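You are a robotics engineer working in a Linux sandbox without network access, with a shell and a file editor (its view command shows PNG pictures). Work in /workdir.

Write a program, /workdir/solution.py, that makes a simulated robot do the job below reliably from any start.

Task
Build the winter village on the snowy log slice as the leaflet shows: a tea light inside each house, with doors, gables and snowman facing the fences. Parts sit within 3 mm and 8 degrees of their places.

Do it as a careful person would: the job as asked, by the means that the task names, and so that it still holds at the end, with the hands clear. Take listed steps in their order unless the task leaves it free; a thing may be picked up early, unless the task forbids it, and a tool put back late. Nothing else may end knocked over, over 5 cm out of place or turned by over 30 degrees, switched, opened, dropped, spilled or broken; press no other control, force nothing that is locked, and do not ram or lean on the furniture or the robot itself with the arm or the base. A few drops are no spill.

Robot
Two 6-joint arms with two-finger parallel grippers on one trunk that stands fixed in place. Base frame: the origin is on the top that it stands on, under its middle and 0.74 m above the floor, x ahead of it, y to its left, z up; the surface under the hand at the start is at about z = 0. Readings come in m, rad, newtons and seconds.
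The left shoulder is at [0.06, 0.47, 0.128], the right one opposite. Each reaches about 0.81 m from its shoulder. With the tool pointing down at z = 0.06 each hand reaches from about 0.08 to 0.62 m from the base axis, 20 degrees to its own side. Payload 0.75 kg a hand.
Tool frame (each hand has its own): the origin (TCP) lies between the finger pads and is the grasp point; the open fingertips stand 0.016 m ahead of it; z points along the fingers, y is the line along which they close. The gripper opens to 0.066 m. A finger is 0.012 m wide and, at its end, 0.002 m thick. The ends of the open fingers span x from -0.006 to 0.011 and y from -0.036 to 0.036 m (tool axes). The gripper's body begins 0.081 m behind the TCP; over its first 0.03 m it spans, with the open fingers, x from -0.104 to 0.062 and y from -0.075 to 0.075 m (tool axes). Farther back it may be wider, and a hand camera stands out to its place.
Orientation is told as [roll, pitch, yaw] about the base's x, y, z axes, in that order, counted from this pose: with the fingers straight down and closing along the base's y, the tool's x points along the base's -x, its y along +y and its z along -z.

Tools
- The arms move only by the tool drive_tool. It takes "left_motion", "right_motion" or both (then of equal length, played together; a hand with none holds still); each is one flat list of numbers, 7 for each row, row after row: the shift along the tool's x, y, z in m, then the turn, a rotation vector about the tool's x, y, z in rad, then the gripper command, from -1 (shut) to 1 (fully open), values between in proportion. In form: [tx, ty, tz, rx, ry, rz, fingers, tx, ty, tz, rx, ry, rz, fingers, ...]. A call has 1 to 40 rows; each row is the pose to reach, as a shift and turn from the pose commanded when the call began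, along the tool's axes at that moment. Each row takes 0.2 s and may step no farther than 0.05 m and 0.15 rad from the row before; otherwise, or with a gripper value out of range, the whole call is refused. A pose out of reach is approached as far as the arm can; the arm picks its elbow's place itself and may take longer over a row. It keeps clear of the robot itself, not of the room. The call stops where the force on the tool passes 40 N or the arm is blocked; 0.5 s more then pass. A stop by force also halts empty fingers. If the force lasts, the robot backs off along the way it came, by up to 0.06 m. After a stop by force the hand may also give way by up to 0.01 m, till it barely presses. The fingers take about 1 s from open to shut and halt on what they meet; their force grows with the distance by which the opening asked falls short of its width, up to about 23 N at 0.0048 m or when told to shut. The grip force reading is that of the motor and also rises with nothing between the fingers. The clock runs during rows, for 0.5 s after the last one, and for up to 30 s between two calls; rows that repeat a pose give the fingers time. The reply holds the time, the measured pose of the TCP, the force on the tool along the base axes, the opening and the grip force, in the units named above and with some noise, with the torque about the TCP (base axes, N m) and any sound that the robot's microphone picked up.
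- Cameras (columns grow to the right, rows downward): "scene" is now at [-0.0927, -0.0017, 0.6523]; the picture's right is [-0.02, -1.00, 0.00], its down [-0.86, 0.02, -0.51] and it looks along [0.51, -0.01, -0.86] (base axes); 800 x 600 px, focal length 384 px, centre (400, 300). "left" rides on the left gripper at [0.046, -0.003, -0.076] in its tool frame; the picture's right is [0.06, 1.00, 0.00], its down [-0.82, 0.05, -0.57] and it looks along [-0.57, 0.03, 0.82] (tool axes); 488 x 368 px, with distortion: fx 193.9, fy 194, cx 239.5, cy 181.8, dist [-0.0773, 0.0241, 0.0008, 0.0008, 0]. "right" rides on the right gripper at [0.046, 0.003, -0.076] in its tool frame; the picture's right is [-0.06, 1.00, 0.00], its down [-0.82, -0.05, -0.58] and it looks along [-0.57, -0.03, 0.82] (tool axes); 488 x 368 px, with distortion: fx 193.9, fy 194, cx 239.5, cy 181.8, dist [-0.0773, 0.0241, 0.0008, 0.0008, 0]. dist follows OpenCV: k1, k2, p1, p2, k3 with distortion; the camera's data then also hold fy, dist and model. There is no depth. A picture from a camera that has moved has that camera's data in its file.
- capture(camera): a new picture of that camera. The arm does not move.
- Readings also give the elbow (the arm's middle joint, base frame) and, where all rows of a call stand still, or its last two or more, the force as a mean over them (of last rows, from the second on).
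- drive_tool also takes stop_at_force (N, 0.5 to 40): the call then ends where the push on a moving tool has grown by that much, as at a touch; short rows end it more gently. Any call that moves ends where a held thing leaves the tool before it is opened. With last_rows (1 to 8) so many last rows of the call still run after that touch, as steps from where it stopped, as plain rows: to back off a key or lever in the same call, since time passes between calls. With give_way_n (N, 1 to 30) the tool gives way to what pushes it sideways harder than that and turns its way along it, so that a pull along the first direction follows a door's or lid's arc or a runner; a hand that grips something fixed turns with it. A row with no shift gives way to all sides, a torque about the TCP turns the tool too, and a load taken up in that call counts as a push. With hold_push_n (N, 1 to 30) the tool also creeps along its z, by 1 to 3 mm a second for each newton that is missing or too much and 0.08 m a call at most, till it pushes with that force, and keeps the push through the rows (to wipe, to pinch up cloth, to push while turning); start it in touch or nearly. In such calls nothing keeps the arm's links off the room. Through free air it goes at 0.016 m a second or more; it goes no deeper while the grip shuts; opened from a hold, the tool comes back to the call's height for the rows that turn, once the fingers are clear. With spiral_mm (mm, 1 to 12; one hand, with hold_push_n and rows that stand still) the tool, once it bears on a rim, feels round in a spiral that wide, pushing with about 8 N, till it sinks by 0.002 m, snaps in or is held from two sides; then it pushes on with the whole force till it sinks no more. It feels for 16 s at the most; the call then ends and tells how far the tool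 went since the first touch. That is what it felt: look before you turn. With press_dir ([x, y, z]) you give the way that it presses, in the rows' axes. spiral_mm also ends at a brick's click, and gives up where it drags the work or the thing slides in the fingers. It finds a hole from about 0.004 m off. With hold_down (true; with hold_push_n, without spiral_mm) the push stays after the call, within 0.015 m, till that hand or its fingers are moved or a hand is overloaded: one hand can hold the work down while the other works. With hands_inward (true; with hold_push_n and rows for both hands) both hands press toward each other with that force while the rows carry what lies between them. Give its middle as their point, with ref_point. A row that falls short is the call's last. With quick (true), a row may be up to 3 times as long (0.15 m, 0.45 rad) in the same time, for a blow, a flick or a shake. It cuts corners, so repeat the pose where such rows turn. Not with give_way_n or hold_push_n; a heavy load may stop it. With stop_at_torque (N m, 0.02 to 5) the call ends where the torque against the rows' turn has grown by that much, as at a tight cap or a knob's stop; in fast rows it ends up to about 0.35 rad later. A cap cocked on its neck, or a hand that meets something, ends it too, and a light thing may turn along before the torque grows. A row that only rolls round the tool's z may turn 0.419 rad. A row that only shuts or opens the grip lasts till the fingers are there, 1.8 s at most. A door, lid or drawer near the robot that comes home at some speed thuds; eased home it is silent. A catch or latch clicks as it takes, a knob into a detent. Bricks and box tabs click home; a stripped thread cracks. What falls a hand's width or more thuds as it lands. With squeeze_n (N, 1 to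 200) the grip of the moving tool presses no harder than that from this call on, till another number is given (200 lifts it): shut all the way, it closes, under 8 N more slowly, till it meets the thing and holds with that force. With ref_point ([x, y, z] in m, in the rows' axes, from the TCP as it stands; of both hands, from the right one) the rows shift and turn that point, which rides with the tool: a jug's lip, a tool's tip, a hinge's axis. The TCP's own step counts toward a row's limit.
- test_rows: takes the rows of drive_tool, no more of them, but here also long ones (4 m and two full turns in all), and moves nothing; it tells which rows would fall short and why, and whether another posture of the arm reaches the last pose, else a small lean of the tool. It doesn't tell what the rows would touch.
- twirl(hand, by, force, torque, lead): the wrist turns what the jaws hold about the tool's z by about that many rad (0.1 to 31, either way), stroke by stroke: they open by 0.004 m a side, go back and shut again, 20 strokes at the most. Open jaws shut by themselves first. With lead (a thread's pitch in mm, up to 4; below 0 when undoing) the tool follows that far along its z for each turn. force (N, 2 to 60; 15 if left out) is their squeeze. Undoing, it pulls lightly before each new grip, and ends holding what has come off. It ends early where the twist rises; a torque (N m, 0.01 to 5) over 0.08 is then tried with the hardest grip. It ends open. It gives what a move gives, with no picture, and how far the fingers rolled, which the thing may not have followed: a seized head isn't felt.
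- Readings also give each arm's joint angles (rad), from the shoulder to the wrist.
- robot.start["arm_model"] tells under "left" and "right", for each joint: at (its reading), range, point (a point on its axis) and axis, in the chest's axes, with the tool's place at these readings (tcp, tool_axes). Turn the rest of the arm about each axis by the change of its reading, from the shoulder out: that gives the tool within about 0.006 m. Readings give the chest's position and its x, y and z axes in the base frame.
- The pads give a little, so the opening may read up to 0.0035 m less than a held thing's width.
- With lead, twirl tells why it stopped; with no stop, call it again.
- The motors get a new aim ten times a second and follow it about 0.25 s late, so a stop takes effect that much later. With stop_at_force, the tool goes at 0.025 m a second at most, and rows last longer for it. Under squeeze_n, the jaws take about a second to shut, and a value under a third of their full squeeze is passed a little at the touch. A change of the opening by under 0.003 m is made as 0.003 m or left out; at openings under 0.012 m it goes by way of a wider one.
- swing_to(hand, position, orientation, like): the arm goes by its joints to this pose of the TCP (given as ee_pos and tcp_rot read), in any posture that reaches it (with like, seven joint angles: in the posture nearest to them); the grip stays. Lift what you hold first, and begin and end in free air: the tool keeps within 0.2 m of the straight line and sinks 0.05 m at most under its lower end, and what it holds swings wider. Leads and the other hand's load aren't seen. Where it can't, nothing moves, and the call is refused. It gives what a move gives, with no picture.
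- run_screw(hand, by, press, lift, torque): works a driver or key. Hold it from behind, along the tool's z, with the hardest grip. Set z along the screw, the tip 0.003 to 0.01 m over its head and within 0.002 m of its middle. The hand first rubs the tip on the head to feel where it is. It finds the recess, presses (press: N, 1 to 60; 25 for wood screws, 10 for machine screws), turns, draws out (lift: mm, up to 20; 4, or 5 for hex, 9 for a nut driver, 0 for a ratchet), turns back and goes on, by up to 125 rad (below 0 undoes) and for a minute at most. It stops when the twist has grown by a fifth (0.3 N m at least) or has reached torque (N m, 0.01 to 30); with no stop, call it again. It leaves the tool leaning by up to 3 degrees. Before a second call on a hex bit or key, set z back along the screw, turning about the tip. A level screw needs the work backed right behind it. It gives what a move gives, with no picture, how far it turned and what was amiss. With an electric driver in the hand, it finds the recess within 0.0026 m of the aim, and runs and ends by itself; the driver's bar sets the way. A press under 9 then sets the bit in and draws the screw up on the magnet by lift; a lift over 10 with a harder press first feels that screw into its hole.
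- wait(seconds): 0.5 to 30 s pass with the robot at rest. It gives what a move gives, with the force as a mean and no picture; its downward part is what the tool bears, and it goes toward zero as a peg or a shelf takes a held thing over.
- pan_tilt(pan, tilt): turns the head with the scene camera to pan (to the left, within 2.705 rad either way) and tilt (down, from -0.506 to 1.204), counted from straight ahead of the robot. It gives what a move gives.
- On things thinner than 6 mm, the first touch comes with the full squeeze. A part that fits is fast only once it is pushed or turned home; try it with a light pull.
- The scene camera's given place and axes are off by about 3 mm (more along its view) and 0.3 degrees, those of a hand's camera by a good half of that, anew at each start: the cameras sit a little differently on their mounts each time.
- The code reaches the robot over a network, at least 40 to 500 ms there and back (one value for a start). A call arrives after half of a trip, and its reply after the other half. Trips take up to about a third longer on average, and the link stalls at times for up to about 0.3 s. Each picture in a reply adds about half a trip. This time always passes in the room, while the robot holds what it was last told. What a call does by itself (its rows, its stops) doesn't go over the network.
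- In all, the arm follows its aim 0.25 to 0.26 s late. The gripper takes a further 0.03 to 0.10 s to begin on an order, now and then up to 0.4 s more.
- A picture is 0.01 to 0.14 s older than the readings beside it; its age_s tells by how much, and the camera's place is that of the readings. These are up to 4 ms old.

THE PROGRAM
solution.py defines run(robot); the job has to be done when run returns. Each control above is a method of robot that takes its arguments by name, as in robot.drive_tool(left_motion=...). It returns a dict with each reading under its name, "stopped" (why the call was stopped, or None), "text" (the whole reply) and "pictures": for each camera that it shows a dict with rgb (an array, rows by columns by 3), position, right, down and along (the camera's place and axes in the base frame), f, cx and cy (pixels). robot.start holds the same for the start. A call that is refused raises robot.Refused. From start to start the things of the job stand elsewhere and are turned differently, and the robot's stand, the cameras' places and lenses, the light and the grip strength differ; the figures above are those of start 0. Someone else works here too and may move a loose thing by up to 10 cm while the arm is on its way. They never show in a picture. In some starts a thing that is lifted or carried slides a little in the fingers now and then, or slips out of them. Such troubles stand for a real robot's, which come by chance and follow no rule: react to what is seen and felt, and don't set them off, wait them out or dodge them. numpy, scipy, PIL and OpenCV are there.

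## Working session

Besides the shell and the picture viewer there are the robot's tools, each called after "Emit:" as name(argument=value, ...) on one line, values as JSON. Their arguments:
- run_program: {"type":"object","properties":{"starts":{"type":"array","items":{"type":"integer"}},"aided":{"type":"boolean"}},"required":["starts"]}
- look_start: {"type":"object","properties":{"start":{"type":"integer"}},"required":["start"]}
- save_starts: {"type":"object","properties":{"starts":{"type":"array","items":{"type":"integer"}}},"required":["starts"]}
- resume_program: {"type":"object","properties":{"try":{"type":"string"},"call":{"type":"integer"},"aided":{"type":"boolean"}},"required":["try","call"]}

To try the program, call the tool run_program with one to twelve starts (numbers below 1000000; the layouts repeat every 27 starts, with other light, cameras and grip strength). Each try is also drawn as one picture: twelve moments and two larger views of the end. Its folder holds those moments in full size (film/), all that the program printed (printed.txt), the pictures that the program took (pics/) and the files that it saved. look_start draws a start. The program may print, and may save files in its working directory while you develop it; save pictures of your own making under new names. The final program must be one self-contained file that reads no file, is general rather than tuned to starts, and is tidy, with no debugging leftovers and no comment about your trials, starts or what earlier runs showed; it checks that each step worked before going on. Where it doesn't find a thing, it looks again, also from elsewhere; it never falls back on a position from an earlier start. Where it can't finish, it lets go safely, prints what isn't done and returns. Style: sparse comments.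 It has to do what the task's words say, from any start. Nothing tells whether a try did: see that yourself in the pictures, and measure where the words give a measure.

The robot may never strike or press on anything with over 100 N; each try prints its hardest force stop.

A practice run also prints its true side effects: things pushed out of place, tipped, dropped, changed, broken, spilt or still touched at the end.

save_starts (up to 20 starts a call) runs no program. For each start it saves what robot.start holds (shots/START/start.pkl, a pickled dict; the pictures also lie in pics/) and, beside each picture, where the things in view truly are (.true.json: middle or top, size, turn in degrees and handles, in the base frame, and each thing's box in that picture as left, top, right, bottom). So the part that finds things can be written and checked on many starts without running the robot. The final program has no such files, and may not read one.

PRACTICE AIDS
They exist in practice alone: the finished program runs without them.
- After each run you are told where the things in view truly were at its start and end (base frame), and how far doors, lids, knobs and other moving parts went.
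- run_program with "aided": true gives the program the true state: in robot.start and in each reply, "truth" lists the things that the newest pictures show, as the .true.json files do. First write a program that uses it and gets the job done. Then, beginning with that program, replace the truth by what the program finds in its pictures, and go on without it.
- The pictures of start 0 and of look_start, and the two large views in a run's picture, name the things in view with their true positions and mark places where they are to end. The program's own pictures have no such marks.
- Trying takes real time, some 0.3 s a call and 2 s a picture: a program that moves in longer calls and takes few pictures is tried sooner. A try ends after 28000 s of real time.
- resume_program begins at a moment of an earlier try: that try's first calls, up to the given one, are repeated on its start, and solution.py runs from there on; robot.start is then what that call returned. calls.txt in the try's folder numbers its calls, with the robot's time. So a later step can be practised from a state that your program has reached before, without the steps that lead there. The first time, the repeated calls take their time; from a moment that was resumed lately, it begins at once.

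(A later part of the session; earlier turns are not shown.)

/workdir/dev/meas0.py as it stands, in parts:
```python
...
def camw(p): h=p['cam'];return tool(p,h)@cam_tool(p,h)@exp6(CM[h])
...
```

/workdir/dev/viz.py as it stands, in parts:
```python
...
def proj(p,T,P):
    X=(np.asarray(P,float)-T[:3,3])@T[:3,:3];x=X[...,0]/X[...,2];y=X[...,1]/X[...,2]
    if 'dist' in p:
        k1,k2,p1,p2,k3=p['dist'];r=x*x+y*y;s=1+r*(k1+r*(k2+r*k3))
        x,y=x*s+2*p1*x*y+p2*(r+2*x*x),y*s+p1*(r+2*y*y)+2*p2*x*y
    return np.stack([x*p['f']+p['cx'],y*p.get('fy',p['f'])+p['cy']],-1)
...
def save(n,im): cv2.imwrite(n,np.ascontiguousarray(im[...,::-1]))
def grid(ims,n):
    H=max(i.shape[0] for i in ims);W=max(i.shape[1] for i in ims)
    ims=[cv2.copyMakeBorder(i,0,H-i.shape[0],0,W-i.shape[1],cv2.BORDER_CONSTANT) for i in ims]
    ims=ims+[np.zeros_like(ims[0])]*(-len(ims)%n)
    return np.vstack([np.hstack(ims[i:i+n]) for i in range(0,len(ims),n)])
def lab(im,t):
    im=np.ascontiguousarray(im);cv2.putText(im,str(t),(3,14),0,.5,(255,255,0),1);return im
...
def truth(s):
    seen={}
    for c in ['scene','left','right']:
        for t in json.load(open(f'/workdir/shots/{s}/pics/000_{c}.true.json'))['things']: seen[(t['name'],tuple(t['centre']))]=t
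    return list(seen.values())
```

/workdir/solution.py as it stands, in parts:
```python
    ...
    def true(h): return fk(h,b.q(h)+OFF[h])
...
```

```bash
cd /workdir && cat dev/slicefit0.py dev/calfit0.py dev/meas0.py summ.py tab.py
```

```text
from viz import *
from kin0 import *
from scipy.optimize import least_squares
# x,y,sx,sy, round
G0=np.array([[20.5,90,49,49,0],[60.5,13.5,49,49,0],[18.5,-93,49,49,0],[68.5,-41,27,27,0],[76,69,16,16,1],[-36,113,16,16,1],[-42,-107,16,16,1],[-20,23.5,20,20,1],[-16,-29,13.5,13.5,1],[-72,49,5,57,0],[-72,-47,5,57,0]],float)
def rim(G):
    P=[];N=[];I=[]
    for i,(x,y,a,b,r) in enumerate(G):
        if r:
            t=np.arange(20)*np.pi/10;n=np.c_[np.cos(t),np.sin(t)];p=[x,y]+n*a/2
        else:
            p=[];n=[]
            for s in(1,-1):
                for t in (np.linspace(-.42,.42,10) if b>30 else np.linspace(-.38,.38,6)): p.append([x+s*a/2,y+t*b]);n.append([s,0])
                for t in (np.linspace(-.42,.42,10) if a>30 else np.linspace(-.38,.38,6) if a>10 else [0]): p.append([x+t*a,y+s*b/2]);n.append([0,s])
        P+=list(p);N+=list(n);I+=[i]*len(p)
    return np.c_[np.array(P)/1000,np.zeros(len(P))],np.c_[np.array(N),np.zeros(len(P))],np.array(I)
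def exp6(v): return T_(Rot.from_rotvec(v[3:]).as_matrix(),v[:3])
def measure(p,T,G,L,thr=8):
    P,N,I=rim(G);g=p['rgb'][...,2].astype(np.float32)
    uv=proj(p,T,P);t=proj(p,T,P+np.cross([0,0,1],N)*1e-4)-uv;n=np.c_[t[:,1],-t[:,0]];n/=np.linalg.norm(n,axis=1)[:,None]
    n*=np.sign(((proj(p,T,P+N*1e-4)-uv)*n).sum(1))[:,None]
    s=np.arange(-L-2,L+2.01,.25);xy=(uv[:,None]+s[None,:,None]*n[:,None]).astype(np.float32)
    pr=cv2.remap(g,xy[...,0],xy[...,1],cv2.INTER_CUBIC,borderMode=cv2.BORDER_REPLICATE)
    d=(pr[:,4:]-pr[:,:-4]);s=s[2:-2]
    white=np.percentile(g,85)
    d=d*(cv2.dilate(pr,np.ones((1,13)))[:,2:-2]>.8*white)*(cv2.erode(pr,np.ones((1,13)))[:,2:-2]>0)
    k=(d*np.exp(-.5*(s/L)**2))[:,1:-1].argmax(1)+1;r=np.arange(len(P))
    a,b,c=d[r,k-1],d[r,k],d[r,k+1];off=s[k]+.25*np.clip(.5*(a-c)/np.minimum(a-2*b+c,-1e-6),-1,1)
    ok=(b>thr)&(uv>3).all(1)&(uv<[484,364]).all(1)
    near=((T[:3,3]-P)*N).sum(1)>0
    return uv+off[:,None]*n,n,ok,near
def fit(p,T,G,Ls=(12,8,5,3,2,2)):
    P,N,I=rim(G)
    for L in Ls:
        m,n,ok,near=measure(p,T,G,L)
        f=lambda v:((proj(p,T@exp6(v),P)-m)*n).sum(1)[ok]
        r=least_squares(f,np.zeros(6),loss='cauchy',f_scale=L/6,x_scale=[1e-3]*3+[5e-3]*3);T=T@exp6(r.x)
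    return T,(np.abs(r.fun)<.7).sum(),np.median(np.abs(r.fun))
def coarse(p,T,G):
    P,N,I=rim(G);g=cv2.GaussianBlur(p['rgb'][...,2].astype(np.float32),(0,0),1.5);best=[]
    rs=np.radians(np.arange(-8,8.1,1))
    for c in np.radians([-6,-3,0,3,6]):
      for a in rs:
        for b in rs:
            T2=T@exp6([0,0,0,a,b,c]);u=proj(p,T2,np.stack([P+N*.002,P-N*.002])).astype(np.float32)
            v=cv2.remap(g,u[...,0],u[...,1],cv2.INTER_LINEAR);best.append((np.clip(v[0]-v[1],-40,40).sum(),a,b,c))
    best.sort(reverse=True)
    return [T@exp6([0,0,0,*b[1:]]) for b in best[:3]]
def locate(p,S,G):
    T=inv(S)@camT(p)
    return max([fit(p,t,G) for t in coarse(p,T,G)],key=lambda r:r[1])
if __name__=='__main__':
    np.set_printoptions(precision=2,suppress=True,linewidth=150)
    d=pickle.load(open('/workdir/runs/006_start1/data.pkl','rb'))['pics']
    d=[p for p in d if p['tag']=='slice']
    S=T_(np.eye(3),[.329,.002,.042]);Ts=[]
    for p in d:
        T,n,e=locate(p,S,G0);Ts.append(T)
        C=cam_tool(p,p['cam']);A=S@T@inv(C);B=camT(p)@inv(C)
        print(p['cam'],n,round(e,2),'dpos',(A[:3,3]-B[:3,3])*1000,'drot',np.degrees(Rot.from_matrix(A[:3,:3]@B[:3,:3].T).as_rotvec()),ik(p['cam'],B))
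    G=G0.copy()
    for it in range(3):
        M=[measure(p,T,G,2) for p,T in zip(d,Ts)]
        def f(v):
            g=G.copy();g[:,:4]+=v[:44].reshape(11,4);P,N,I=rim(g)
            out=[(((proj(p,T@exp6(v[47+6*i:53+6*i]*1e-3),P)-m)*n).sum(1)+v[44]+v[45]*~near+v[46]*~near*(.15/np.linalg.norm(P-T[:3,3],axis=1))*0)[ok] for i,(p,T,(m,n,ok,near)) in enumerate(zip(d,Ts,M))]
            dg=g-G0
            return np.r_[np.concatenate(out),dg[:,0].mean()*30,dg[:,1].mean()*30,(dg[:,:2]*G0[:,:2]).sum()*.1,(dg[:,0]*G0[:,1]-dg[:,1]*G0[:,0]).sum()*.001,v[:47]*.01]
        r=least_squares(f,np.zeros(47+6*len(d)),loss='soft_l1',f_scale=.2,max_nfev=12)
        G[:,:4]+=r.x[:44].reshape(11,4);Ts=[T@exp6(r.x[47+6*i:53+6*i]*1e-3) for i,T in enumerate(Ts)]
    print(G,r.x[44:47],np.median(np.abs(r.fun)))
    pickle.dump((d,Ts,G),open('/tmp/ba.pkl','wb'))
from slicefit0 import *
np.set_printoptions(precision=2,suppress=True,linewidth=150)
d,Ts,G=pickle.load(open('/tmp/ba.pkl','rb'))
S=T_(np.eye(3),[.329,.001,.042])
for h in SH:
    D=[]
    for p,T in zip(d,Ts):
        if p['cam']!=h: continue
        C=cam_tool(p,h);q=np.array(p['read'][h+'_joint angles'])[[0,1,3,4,5,6]]*SG[h];q=ik(h,camT(p)@inv(C))
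        T=T.copy();T[:3,3]*=1/1.003
        D.append((q,C,T_(np.eye(3),[0,-.001,0])@S@T,q-ik(h,p['cmd'][h])))
    print(h,np.mean([x[1] for x in D],0)*100)
    def f(v,pri):
        o=[]
        for q,C,T,e in D:
            E=inv(T)@fk(h,q+v[:6])@C@exp6(v[6:12]);o.append(np.r_[E[:3,3]/1e-3,Rot.from_matrix(E[:3,:3]).as_rotvec()/.005])
        return np.r_[np.ravel(o),v/pri]
    r=least_squares(f,np.zeros(12),args=(np.r_[[.05]*6,[.002]*3,[.004]*3],))
    print('joint off deg',np.degrees(r.x[:6]),'cam',r.x[6:9]*1000,np.degrees(r.x[9:]))
    for (q,C,T,e),res in zip(D,r.fun[:-12].reshape(-1,6)):
        print(q,'res',res,'dq',np.degrees(ik(h,T@inv(C@exp6(r.x[6:])))-q),'e',np.round(e*1000))
from slicefit0 import *
OFF={'left':np.radians([0.81,0.26,-0.85,-1.36,0.93,4.55]),'right':np.radians([-0.17,-0.85,0.64,1.46,-1.47,-1.17])}
CM={'left':np.r_[np.array([2.02,1.1,-1.49])/1e3,np.radians([.05,0,0])],'right':np.r_[np.array([.25,-2.59,.41])/1e3,np.radians([-.17,.03,0])]}
def tool(p,h): return fk(h,np.array(p['read'][h+'_joint angles'])[[0,1,3,4,5,6]]*SG[h]+OFF[h])
def camw(p): h=p['cam'];return tool(p,h)@cam_tool(p,h)@exp6(CM[h])
def side(p,axis,off,u0,u1,z0,z1,s=6,gain=1.5):
    H=tool(p,'left' if p['cam']=='right' else 'right');T=inv(H)@camw(p)
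    us=np.arange(u0,u1,1/s);zs=np.arange(z0,z1,1/s);U,Z=np.meshgrid(us,zs)
    P=np.zeros(U.shape+(3,));P[...,axis]=U;P[...,2]=Z;P[...,1-axis]=off*np.sign(T[1-axis,3])
    uv=proj(p,T,P/1000).astype(np.float32)
    im=np.clip(cv2.remap(p['rgb'],uv[...,0],uv[...,1],cv2.INTER_CUBIC)*gain,0,255).astype(np.uint8);o=im.copy()
    for u in range(-200,200,10):
        cv2.line(o,(int((u-u0)*s),0),(int((u-u0)*s),5000),(0,255,255));cv2.line(o,(0,int((u-z0)*s)),(5000,int((u-z0)*s)),(0,255,255))
    im=cv2.addWeighted(im,.65,o,.35,0)
    for u in range(-200,200,10):
        cv2.putText(im,str(u),(int((u-u0)*s)+2,12),0,.4,(255,255,0));cv2.putText(im,str(u),(0,int((u-z0)*s)-2),0,.4,(255,255,0))
    return im
if __name__=='__main__':
    d=pickle.load(open('/workdir/runs/008_start1/data.pkl','rb'))['pics']
    a=[side(d[8],1,0,-22,22,-40,35,8,1.1),side(d[18],1,0,-22,22,-40,35,8),side(d[23],1,0,-17,17,-18,67,8),side(d[12],0,2,-35,35,-20,35,8),side(d[40],1,0,-23,23,-25,30,8,1.)]
    b=[side(d[27],0,24,-35,35,-25,30,8,1.2),side(d[34],1,14.5,-20,20,-30,35,8,1.2),side(d[50],1,13,-20,20,-20,55,8,1.),side(d[55],1,24,-30,30,-20,40,8),side(d[28],1,20,-32,32,-25,30,8,1.)]
    pad=lambda L:np.hstack([cv2.copyMakeBorder(i,0,680-i.shape[0],0,4,0) for i in L])
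    save('/tmp/a.png',grid([pad(a),pad(b)[:610]],1)[:1290])
import json,sys,glob
for s in map(int,sys.argv[1:]):
    seen={}
    for c in ['scene','left','right']:
        for t in json.load(open(f'shots/{s}/pics/000_{c}.true.json'))['things']:
            k=(t['name'],tuple(t.get('centre',t.get('top',[]))))
            seen[k]=t
    print('== start',s,len(seen))
    for k,t in sorted(seen.items()):
        print('  ',t['name'],t.get('centre'),t['size'],'yaw',t['yaw'],'tilt',t['tilt'],t['foot_top_z'],{a:b for a,b in t.items() if a not in('name','centre','size','yaw','tilt','foot_top_z','box')} or '')
import json,sys,glob,collections
D=collections.defaultdict(list)
for s in range(0,31):
    seen={}
    for c in ['scene','left','right']:
        for t in json.load(open(f'shots/{s}/pics/000_{c}.true.json'))['things']:
            k=(t['name'],tuple(t.get('centre',t.get('top',[]))))
            seen[k]=t
    for k,t in sorted(seen.items()):
        D[t['name']].append((s,t))
for n,l in D.items():
    print(n,len(l),l[0][1]['size'])
    print('   '+' | '.join(f"{s}:{t['centre'][0]*1000:.0f},{t['centre'][1]*1000:.0f},{t['centre'][2]*1000:.0f} y{t['yaw']:.0f}"+(f" T{t['tilt']}" if t['tilt'] else '') for s,t in l))
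```

View /workdir/start0/pics/000_scene.png

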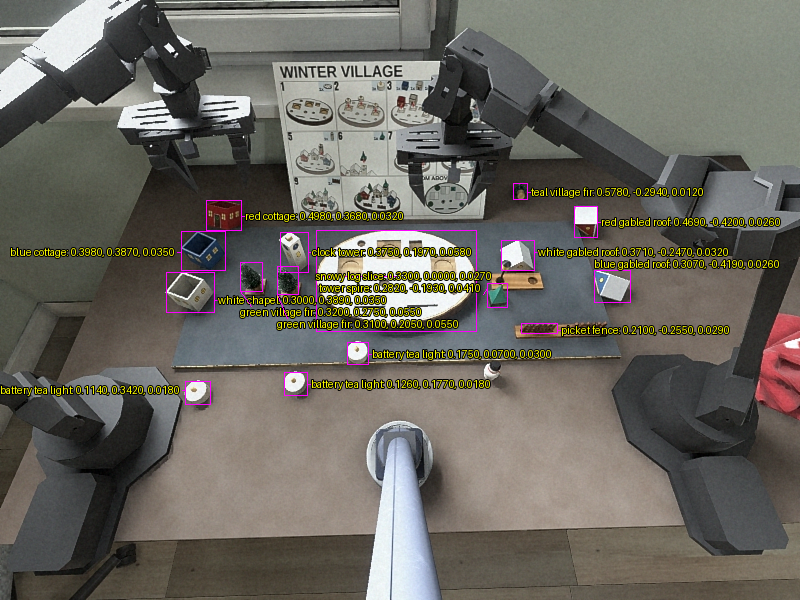

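```bash
cd /workdir && python tab.py | cut -c1-1500; python - <<'E'
import json
print(json.dumps(json.load(open('shots/0/pics/000_scene.true.json')))[:900])
E
```

```text
battery tea light 93 [0.035, 0.035, 0.036]
   0:114,342,18 y79 | 0:126,177,18 y-27 | 0:175,70,30 y-87 | 1:115,244,18 y-9 | 1:132,323,18 y-25 | 1:237,293,30 y27 | 2:169,302,30 y-168 | 2:184,49,30 y-108 | 2:188,-45,30 y10 | 3:127,173,18 y-149 | 3:140,275,18 y149 | 3:199,419,18 y119 | 4:131,297,18 y23 | 4:177,0,30 y-18 | 4:209,269,30 y-179 | 5:127,252,18 y149 | 5:206,396,30 y132 | 5:235,242,30 y-92 | 6:120,137,18 y115 | 6:145,-22,24 y-36 T31 | 6:218,383,30 y5 | 7:146,312,24 y150 T35 | 7:180,2,30 y-119 | 7:242,381,30 y160 | 8:178,279,30 y169 | 8:188,391,30 y42 | 8:264,433,17 y179 T90 | 9:170,-75,30 y79 | 9:170,312,30 y22 | 9:242,268,30 y-70 | 10:164,23,30 y-66 | 10:166,189,30 y-120 | 10:192,363,30 y145 | 11:134,201,18 y-112 | 11:143,328,24 y-68 T27 | 11:163,129,30 y16 | 12:118,299,18 y61 | 12:144,-74,24 y-135 T29 | 12:144,24,24 y-97 T29 | 13:146,113,24 y-176 T37 | 13:204,418,23 y108 T25 | 13:208,208,30 y148 | 14:146,207,24 y-168 T38 | 14:207,339,30 y-87 | 14:265,269,30 y-7 | 15:127,336,18 y-6 | 15:144,243,24 y-59 T28 | 15:145,73,24 y-71 T32 | 16:142,160,23 y-150 T26 | 16:143,359,24 y85 T28 | 16:248,235,30 y-171 | 17:143,263,24 y49 T28 | 17:163,78,30 y16 | 17:223,383,30 y-60 | 18:131,190,18 y95 | 18:174,109,30 y95 | 18:177,317,30 y-91 | 19:123,169,18 y-100 | 19:177,60,30 y-35 | 19:188,324,30 y-122 | 20:180,360,30 y-140 | 20:185,139,30 y95 | 20:260,309,30 y-174 | 21:130,266,18 y142 | 21:137,134,18 y101 | 21:221,416,24 y87 T29 | 22:144,199,24 y106 T29 | 22:176,258,30 y28 | 22:200,377,30 y120 | 23:135,335,18 y117 | 23:143,159
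blue cottage 31 [0.048, 0.048, 0.046]
   0:398,387,35 y152 | 1:272,362,35 y131 | 2:351,347,35 y-30 | 3:286,344,35 y105 | 4:295,340,35 y-154 | 5:333,384,35 y54 | 6:286,346,35 y-113 | 7:320,355,35 y-82 | 8:353,357,35 y77 | 9:479,362,35 y103 | 10:292,382,35 y139 | 11:333,372,35 y54 | 12:356,351,35 y167 | 13:329,412,32 y137 T19 | 14:307,398,35 y-64 | 15:294,345,35 y-95 | 16:301,379,35 y134 | 17:278,311,35 y65 | 18:339,392,35 y55 | 19:281,315,35 y-132 | 20:337,349,35 y-148 | 21:371,354,35 y-123 | 22:336,365,35 y-3 | 23:304,374,35 y-127 | 24:294,417,31 y39 T16 | 25:288,387,35 y35 | 26:319,346,35 y-82 | 27:398,387,35 y152 | 28:272,362,35 y131 | 29:351,347,35 y-30 | 30:286,344,35 y105
blue gabled roof 31 [0.058, 0.051, 0.04]
   0:307,-419,26 y176 T23 | 1:304,-392,32 y174 | 2:307,-415,28 y131 T20 | 3:348,-331,32 y88 | 4:320,-355,32 y-10 | 5:320,-355,32 y-10 | 6:289,-391,32 y-92 | 7:288,-415,27 y-68 T22 | 8:274,-366,32 y133 | 9:303,-382,32 y97 | 10:301,-334,32 y155 | 11:307,-399,32 y66 | 12:313,-385,32 y-137 | 13:269,-416,27 y-98 T31 | 14:320,-414,28 y164 T23 | 15:279,-359,32 y7 | 16:288,-377,32 y-61 | 17:271,-348,32 y140 | 18:333,-321,32 y84 | 19:302,-387,32 y94 | 20:351,-364,32 y111 | 21:280,-348,32 y0 | 22:289,-369,32 y63 | 23:320,-355,32 y-10 | 24:320,-355,32 y-10 | 25:320,-355,32 y-10 | 26:284,-386,32 y115 | 27:307,-419,26 y176 T23 | 28:304,-392,32 y174 | 29:307,-415,28 y131 T20 | 30:348,-331,32 y88
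clock tower 31 [0.026, 0.026, 0.091]
   0:375,197,58 y140 | 1:423,197,58 y-90 | 2:425,195,58 y-90 | 3:446,182,58 y168 | 4:385,187,58 y-61 | 5:425,195,58 y-90 | 6:398,183,58 y176 | 7:425,195,58 y-90 | 8:425,195,58 y-90 | 9:346,193,58 y-23 | 10:386,207,58 y85 | 11:425,195,58 y-90 | 12:425,195,58 y-90 | 13:425,195,58 y-90 | 14:422,215,58 y-105 | 15:363,190,58 y22 | 16:425,195,58 y-90 | 17:425,195,58 y-90 | 18:419,218,58 y-108 | 19:425,195,58 y-90 | 20:349,187,58 y-4 | 21:358,218,58 y89 | 22:425,195,58 y-90 | 23:443,186,58 y-15 | 24:372,199,58 y-60 | 25:363,192,58 y123 | 26:424,186,58 y-90 | 27:375,197,58 y140 | 28:423,197,58 y-90 | 29:425,195,58 y-90 | 30:446,182,58 y168
green village fir 62 [0.036, 0.036, 0.085]
   0:310,205,55 y-90 | 0:320,275,55 y-90 | 1:308,207,55 y-90 | 1:475,385,55 y-138 | 2:269,189,55 y85 | 2:291,268,55 y-165 | 3:278,270,55 y-67 | 3:348,200,55 y-105 | 4:310,205,55 y-90 | 4:320,275,55 y-90 | 5:300,305,55 y153 | 5:310,205,55 y-90 | 6:293,266,55 y-8 | 6:342,212,55 y-97 | 7:271,282,55 y-22 | 7:360,208,55 y-29 | 8:289,282,55 y-104 | 8:360,203,55 y98 | 9:277,367,55 y94 | 9:283,198,55 y167 | 10:310,205,55 y-90 | 10:434,281,55 y21 | 11:275,266,55 y-135 | 11:280,201,55 y9 | 12:287,277,55 y55 | 12:310,205,55 y-90 | 13:277,212,55 y-135 | 13:320,275,55 y-90 | 14:351,193,55 y175 | 14:396,300,55 y94 | 15:310,205,55 y-90 | 15:375,286,55 y-9 | 16:310,205,55 y-90 | 16:364,244,55 y91 | 17:280,218,55 y-57 | 17:600,240,14 y91 T104 | 18:310,205,55 y-90 | 18:378,312,55 y-111 | 19:276,206,55 y-96 | 19:358,283,55 y-177 | 20:282,205,55 y162 | 20:378,267,55 y-79 | 21:320,275,55 y-90 | 21:435,212,55 y-127 | 22:276,395,55 y103 | 22:310,205,55 y-90 | 23:293,260,55 y-175 | 23:310,205,55 y-90 | 24:310,205,55 y-90 | 24:453,338,55 y2 | 25:310,205,55 y-90 | 25:320,275,55 y-90 | 26:319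,266,55 y-90 | 26:335,185,55 y-120 | 27:310,205,55 y-90 | 27:320,275,55 y-90 | 28:308,207,55 y-90 | 28:475,385,55 y-138 | 29:269,189,55 y85 | 29:291,268,55 y-165 | 30:278,270,55 y-67 | 30:348,200,55 y-105
picket fence 32 [0.056, 0.004, 0.034]
   0:210,-255,29 y-90 | 1:209,-253,29 y-90 | 2:210,-255,29 y-90 | 3:210,-255,29 y-90 | 4:210,-255,29 y-90 | 5:210,-255,29 y-90 | 6:210,-255,29 y-90 | 7:210,-255,29 y-90 | 8:210,-255,29 y-90 | 9:210,-255,29 y-90 | 10:210,-255,29 y-90 | 11:210,-345,29 y-90 | 11:210,-255,29 y-90 | 12:210,-255,29 y-90 | 13:210,-255,29 y-90 | 14:210,-255,29 y-90 | 15:210,-255,29 y-90 | 16:210,-255,29 y-90 | 17:210,-255,29 y-90 | 18:210,-255,29 y-90 | 19:210,-255,29 y-90 | 20:210,-255,29 y-90 | 21:210,-255,29 y-90 | 22:210,-255,29 y-90 | 23:210,-255,29 y-90 | 24:210,-255,29 y-90 | 25:210,-255,29 y-90 | 26:209,-264,29 y-90 | 27:210,-255,29 y-90 | 28:209,-253,29 y-90 | 29:210,-255,29 y-90 | 30:210,-255,29 y-90
red cottage 31 [0.048, 0.048, 0.046]
   0:498,368,32 y-108 T33 | 1:396,389,35 y77 | 2:449,378,35 y17 | 3:458,354,35 y-24 | 4:489,393,31 y85 T15 | 5:380,250,35 y167 | 6:475,375,35 y141 | 7:473,375,35 y-35 | 8:495,351,32 y148 T17 | 9:403,388,35 y55 | 10:400,359,35 y-66 | 11:498,362,31 y-42 T16 | 12:478,407,30 y166 T15 | 13:430,377,35 y-104 | 14:400,418,30 y1 T21 | 15:382,353,35 y13 | 16:432,383,35 y5 | 17:403,390,35 y-169 | 18:428,421,30 y121 T15 | 19:502,382,31 y-64 T26 | 20:423,397,35 y179 | 21:458,416,31 y-25 T17 | 22:479,372,35 y-107 | 23:392,355,35 y17 | 24:386,367,35 y6 | 25:473,396,31 y70 T17 | 26:400,294,35 y85 | 27:498,368,32 y-108 T33 | 28:396,389,35 y77 | 29:449,378,35 y17 | 30:458,354,35 y-24
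red gabled roof 30 [0.058, 0.051, 0.04]
   0:469,-420,26 y72 T29 | 1:390,-364,32 y159 | 2:467,-381,32 y-104 | 3:451,-353,32 y-91 | 4:440,-418,26 y-97 T27 | 5:440,-371,32 y68 | 6:406,-376,32 y-59 | 7:463,-371,32 y-18 | 8:464,-367,32 y42 | 9:449,-349,32 y-53 | 10:448,-421,26 y-84 T23 | 12:420,-355,32 y-85 | 13:420,-355,32 y-85 | 14:432,-360,32 y-165 | 15:471,-418,26 y98 T25 | 16:448,-417,26 y-2 T25 | 17:381,-411,29 y-117 T26 | 18:420,-355,32 y-85 | 19:390,-392,32 y73 | 20:491,-319,29 y-36 T24 | 21:464,-377,32 y-174 | 22:498,-351,26 y-175 T26 | 23:417,-420,27 y-155 T32 | 24:449,-417,26 y-93 T26 | 25:432,-349,32 y167 | 26:459,-382,32 y20 | 27:469,-420,26 y72 T29 | 28:390,-364,32 y159 | 29:467,-381,32 y-104 | 30:451,-353,32 y-91
snowy log slice 31 [0.31, 0.22, 0.03]
   0:330,0,27 y-90 | 1:329,2,27 y-90 | 2:330,0,27 y-90 | 3:330,0,27 y-90 | 4:330,0,27 y-90 | 5:330,0,27 y-90 | 6:330,0,27 y-90 | 7:330,0,27 y-90 | 8:330,0,27 y-90 | 9:330,0,27 y-90 | 10:330,0,27 y-90 | 11:330,0,27 y-90 | 12:330,0,27 y-90 | 13:330,0,27 y-90 | 14:330,0,27 y-90 | 15:330,0,27 y-90 | 16:330,0,27 y-90 | 17:330,0,27 y-90 | 18:330,0,27 y-90 | 19:330,0,27 y-90 | 20:330,0,27 y-90 | 21:330,0,27 y-90 | 22:330,0,27 y-90 | 23:330,0,27 y-90 | 24:330,0,27 y-90 | 25:330,0,27 y-90 | 26:329,-9,27 y-90 | 27:330,0,27 y-90 | 28:329,2,27 y-90 | 29:330,0,27 y-90 | 30:330,0,27 y-90
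teal village fir 31 [0.029, 0.029, 0.062]
   0:578,-294,12 y84 T106 | 1:280,-285,43 y17 | 2:383,-336,43 y5 | 3:320,-270,43 y-90 | 4:293,-280,43 y-31 | 5:320,-270,43 y-90 | 6:359,-274,43 y0 | 7:326,-304,43 y71 | 8:320,-270,43 y-90 | 9:362,-349,43 y109 | 10:395,-242,43 y-122 | 11:284,-296,43 y169 | 12:370,-263,43 y-44 | 13:565,-338,12 y-104 T106 | 14:312,-304,43 y113 | 15:367,-384,43 y-30 | 16:276,-292,43 y-140 | 17:347,-316,43 y-133 | 18:489,-352,31 y-29 | 19:344,-297,43 y57 | 20:283,-269,43 y-157 | 21:287,-264,43 y107 | 22:283,-291,43 y42 | 23:456,-335,43 y163 | 24:285,-260,43 y-54 | 25:280,-251,43 y90 | 26:489,-275,31 y-125 | 27:578,-294,12 y84 T106 | 28:280,-285,43 y17 | 29:383,-336,43 y5 | 30:320,-270,43 y-90
tower spire 31 [0.029, 0.029, 0.057]
   0:282,-193,41 y-84 | 1:362,-192,41 y-165 | 2:430,-185,41 y-70 | 3:449,-192,41 y-86 | 4:386,-190,41 y-94 | 5:418,-188,41 y-130 | 6:396,-182,41 y3 | 7:365,-189,41 y-156 | 8:397,-201,41 y-14 | 9:430,-185,41 y-70 | 10:382,-186,41 y-174 | 11:430,-185,41 y-70 | 12:400,-188,41 y-24 | 13:380,-200,41 y-65 | 14:384,-189,41 y-13 | 15:278,-190,41 y-162 | 16:430,-185,41 y-70 | 17:430,-185,41 y-70 | 18:373,-188,41 y-138 | 19:423,-204,41 y-92 | 20:430,-185,41 y-70 | 21:430,-185,41 y-70 | 22:430,-185,41 y-70 | 23:430,-185,41 y-70 | 24:277,-196,41 y-117 | 25:369,-184,41 y-7 | 26:429,-194,41 y-70 | 27:282,-193,41 y-84 | 28:362,-192,41 y-165 | 29:430,-185,41 y-70 | 30:449,-192,41 y-86
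white chapel 31 [0.048, 0.048, 0.046]
   0:300,389,35 y158 | 1:392,299,35 y14 | 2:475,261,35 y127 | 3:420,272,35 y-170 | 4:395,304,35 y101 | 5:468,261,35 y-99 | 6:420,272,35 y-170 | 7:450,253,35 y111 | 8:502,251,30 y-169 T21 | 9:461,272,35 y-142 | 10:491,364,32 y127 T19 | 11:398,277,35 y136 | 12:403,277,35 y74 | 13:386,272,35 y-158 | 14:468,308,35 y175 | 15:467,286,35 y-148 | 16:450,252,35 y-84 | 17:394,268,35 y53 | 18:460,291,35 y97 | 19:406,366,35 y-131 | 20:440,276,35 y-83 | 21:400,281,35 y-180 | 22:420,272,35 y-170 | 23:533,307,24 y-13 T90 | 24:433,253,35 y74 | 25:453,266,35 y117 | 26:495,262,31 y-10 T20 | 27:300,389,35 y158 | 28:392,299,35 y14 | 29:475,261,35 y127 | 30:420,272,35 y-170
white gabled roof 31 [0.058, 0.051, 0.04]
   0:371,-247,32 y-90 | 1:419,-263,32 y-100 | 2:420,-265,32 y-100 | 3:420,-265,32 y-100 | 4:404,-316,32 y-114 | 5:420,-265,32 y-100 | 6:420,-265,32 y-100 | 7:383,-420,27 y-155 T32 | 8:479,-264,32 y-144 | 9:420,-265,32 y-100 | 10:458,-286,32 y-88 | 11:420,-265,32 y-100 | 12:450,-285,32 y-3 | 13:390,-267,32 y95 | 14:433,-274,32 y-85 | 15:402,-275,32 y102 | 16:385,-262,32 y-60 | 17:420,-265,32 y-100 | 18:420,-265,32 y-100 | 19:420,-265,32 y-100 | 20:380,-276,32 y-74 | 21:394,-248,32 y-164 | 22:388,-264,32 y27 | 23:455,-261,32 y54 | 24:367,-275,32 y20 T2 | 25:420,-265,32 y-100 | 26:415,-262,32 y-149 | 27:371,-247,32 y-90 | 28:419,-263,32 y-100 | 29:420,-265,32 y-100 | 30:420,-265,32 y-100
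{"time_s": 0.0, "things": [{"name": "snowy log slice", "centre": [0.33, 0.0, 0.027], "size": [0.31, 0.22, 0.03], "yaw": -90.0, "tilt": 0, "foot_top_z": [0.012, 0.042], "box": [316, 230, 476, 331]}, {"name": "battery tea light", "centre": [0.114, 0.342, 0.018], "size": [0.035, 0.035, 0.036], "yaw": 79.0, "tilt": 0, "foot_top_z": [0.0, 0.036], "box": [185, 381, 210, 404]}, {"name": "red cottage", "centre": [0.498, 0.368, 0.032], "size": [0.048, 0.048, 0.046], "yaw": -108.0, "tilt": 33, "foot_top_z": [0.0, 0.064], "box": [206, 200, 241, 230]}, {"name": "red gabled roof", "centre": [0.469, -0.42, 0.026], "size": [0.058, 0.051, 0.04], "yaw": 72.0, "tilt": 29, "foot_top_z": [-0.005, 0.058], "box": [574, 206, 597, 237]}, {"name": "battery tea light", "centre": [0.175, 0.07, 0.03], "size": [0.035, 0.035, 0.036], "yaw": -87.0, "tilt": 0, "foot_top_z": [0.012, 0.048], "box": [347, 342, 368, 364]},
```

```bash
cd /workdir/dev && python - <<'E'
from viz import *
d=pickle.load(open('/workdir/runs/007_start1/data.pkl','rb'))['pics']
print([(i,p['tag'],p['cam']) for i,p in enumerate(d)])
ims=[lab(d[i]['rgb'][::-1,::-1].copy(),f"{i} {d[i]['tag']}") for i in [0,7,13,19,25,31,37,43,49,55,61,67]]
save('/tmp/a.png',grid(ims,3))
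E
```

```text
[(0, 'tea', 'left'), (1, 'tea', 'left'), (2, 'tea', 'left'), (3, 'tea', 'left'), (4, 'tea', 'left'), (5, 'blue', 'left'), (6, 'blue', 'left'), (7, 'blue', 'left'), (8, 'blue', 'left'), (9, 'blue', 'left'), (10, 'blue', 'left'), (11, 'chapel', 'left'), (12, 'chapel', 'left'), (13, 'chapel', 'left'), (14, 'chapel', 'left'), (15, 'chapel', 'left'), (16, 'chapel', 'left'), (17, 'red', 'left'), (18, 'red', 'left'), (19, 'red', 'left'), (20, 'red', 'left'), (21, 'red', 'left'), (22, 'red', 'left'), (23, 'tower', 'left'), (24, 'tower', 'left'), (25, 'tower', 'left'), (26, 'tower', 'left'), (27, 'tower', 'left'), (28, 'tower', 'left'), (29, 'fir', 'left'), (30, 'fir', 'left'), (31, 'fir', 'left'), (32, 'fir', 'left'), (33, 'fir', 'left'), (34, 'fir', 'left'), (35, 'snow', 'right'), (36, 'snow', 'right'), (37, 'snow', 'right'), (38, 'snow', 'right'), (39, 'snow', 'right'), (40, 'snow', 'right'), (41, 'fence', 'right'), (42, 'fence', 'right'), (43, 'fence', 'right'), (44, 'fence', 'right'), (45, 'fence', 'right'), (46, 'fence', 'right'), (47, 'teal', 'right'), (48, 'teal', 'right'), (49, 'teal', 'right'), (50, 'teal', 'right'), (51, 'teal', 'right'), (52, 'teal', 'right'), (53, 'lamp', 'right'), (54, 'lamp', 'right'), (55, 'lamp', 'right'), (56, 'lamp', 'right'), (57, 'lamp', 'right'), (58, 'lamp', 'right'), (59, 'spire', 'right'), (60, 'spire', 'right'), (61, 'spire', 'right'), (62, 'spire', 'right'), (63, 'spire', 'right'), (64, 'spire', 'right'), (65, 'roof', 'right'), (66, 'roof', 'right'), (67, 'roof', 'right'), (68, 'roof', 'right'), (69, 'roof', 'right'), (70, 'roof', 'right'), (71, 'fing', 'right'), (72, 'fing', 'right'), (73, 'fing', 'right'), (74, 'fing', 'right'), (75, 'fing', 'right'), (76, 'hand', 'left'), (77, 'hand', 'left'), (78, 'hand', 'left'), (79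, 'hand', 'left'), (80, 'hand', 'scene')]
```

View /tmp/a.png

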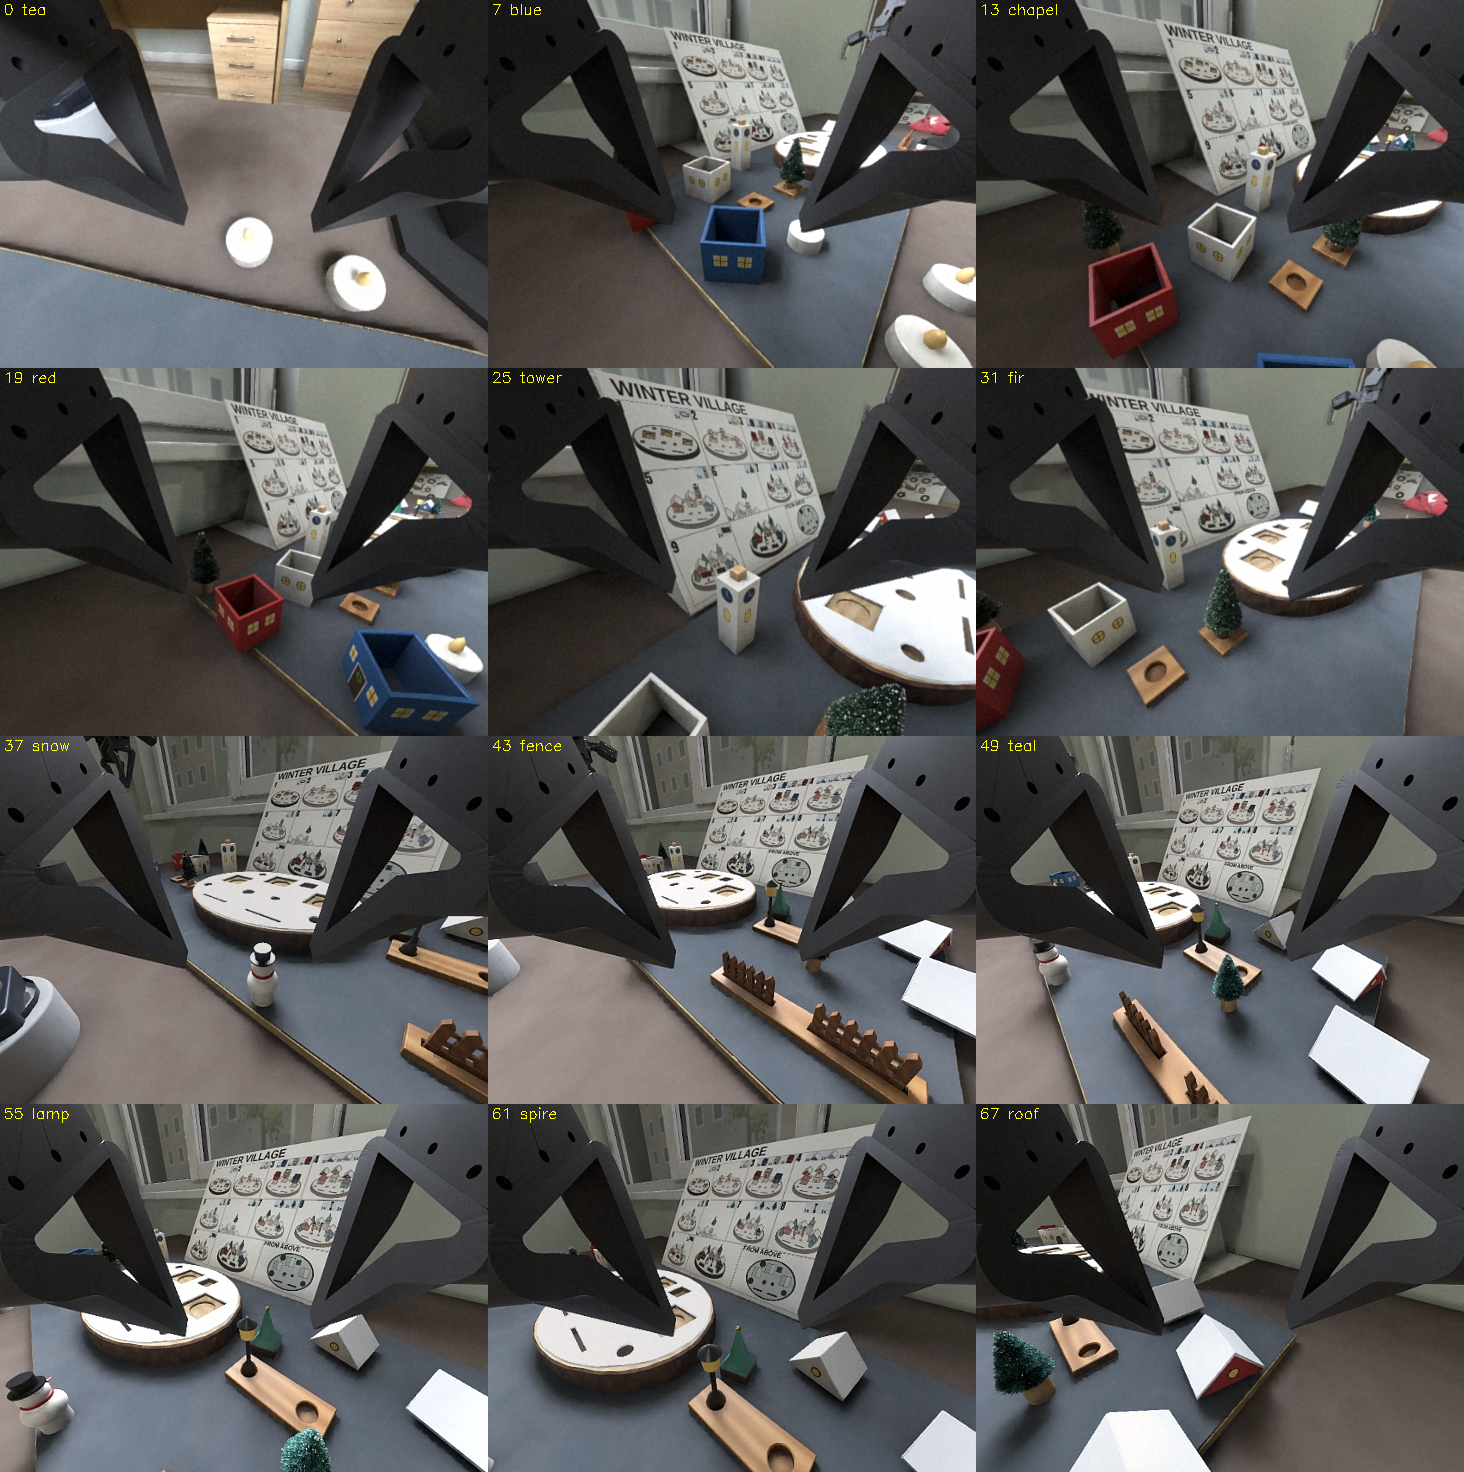

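```bash
cd /workdir/dev && python - <<'E'
from viz import *
from meas0 import camw
d=pickle.load(open('/workdir/runs/007_start1/data.pkl','rb'))['pics']
tr={t['name']:t for t in truth(1)}
pos={'blue':(272,362,35),'chapel':(392,299,35),'red':(396,389,35),'tower':(423,197,58),'fir':(308,207,55),'teal':(280,-285,43),'lamp':(319,-203,50),'spire':(362,-192,41),'roof':(390,-364,32),'fence':(209,-253,29)}
ims=[]
def crop(p,c,r=42):
    T=camw(p);c=np.array(c)/1e3;z=c-T[:3,3];D=np.linalg.norm(z);z/=D;x=np.cross(z,[0,0,1]);x/=np.linalg.norm(x);y=np.cross(z,x)
    u=np.linspace(-r,r,230)/1e3;U,V=np.meshgrid(u,u);uv=proj(p,T,c+U[...,None]*x+V[...,None]*y).astype(np.float32)
    return np.clip(cv2.remap(p['rgb'],uv[...,0],uv[...,1],cv2.INTER_CUBIC)*1.3,0,255).astype(np.uint8)
for i,p in enumerate(d):
    if p['tag'] in('blue','chapel','red'): ims.append(lab(crop(p,pos[p['tag']]),i))
for i in(36,37,38,39,40,35):
    ims.append(lab(crop(d[i],(179,-121,41) if 0 else [1e3*v for v in [t for t in d[i]['truth'] if 'snowman' in t['name']][0]['centre']],32) if d[i]['truth'] and any('snowman' in t['name'] for t in d[i]['truth']) else d[i]['rgb'][::-1,::-1][130:360,130:360].copy(),i))
save('/tmp/a.png',grid(ims,6))
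print(d[36]['truth'] is not None)
E
```

```text
False
```

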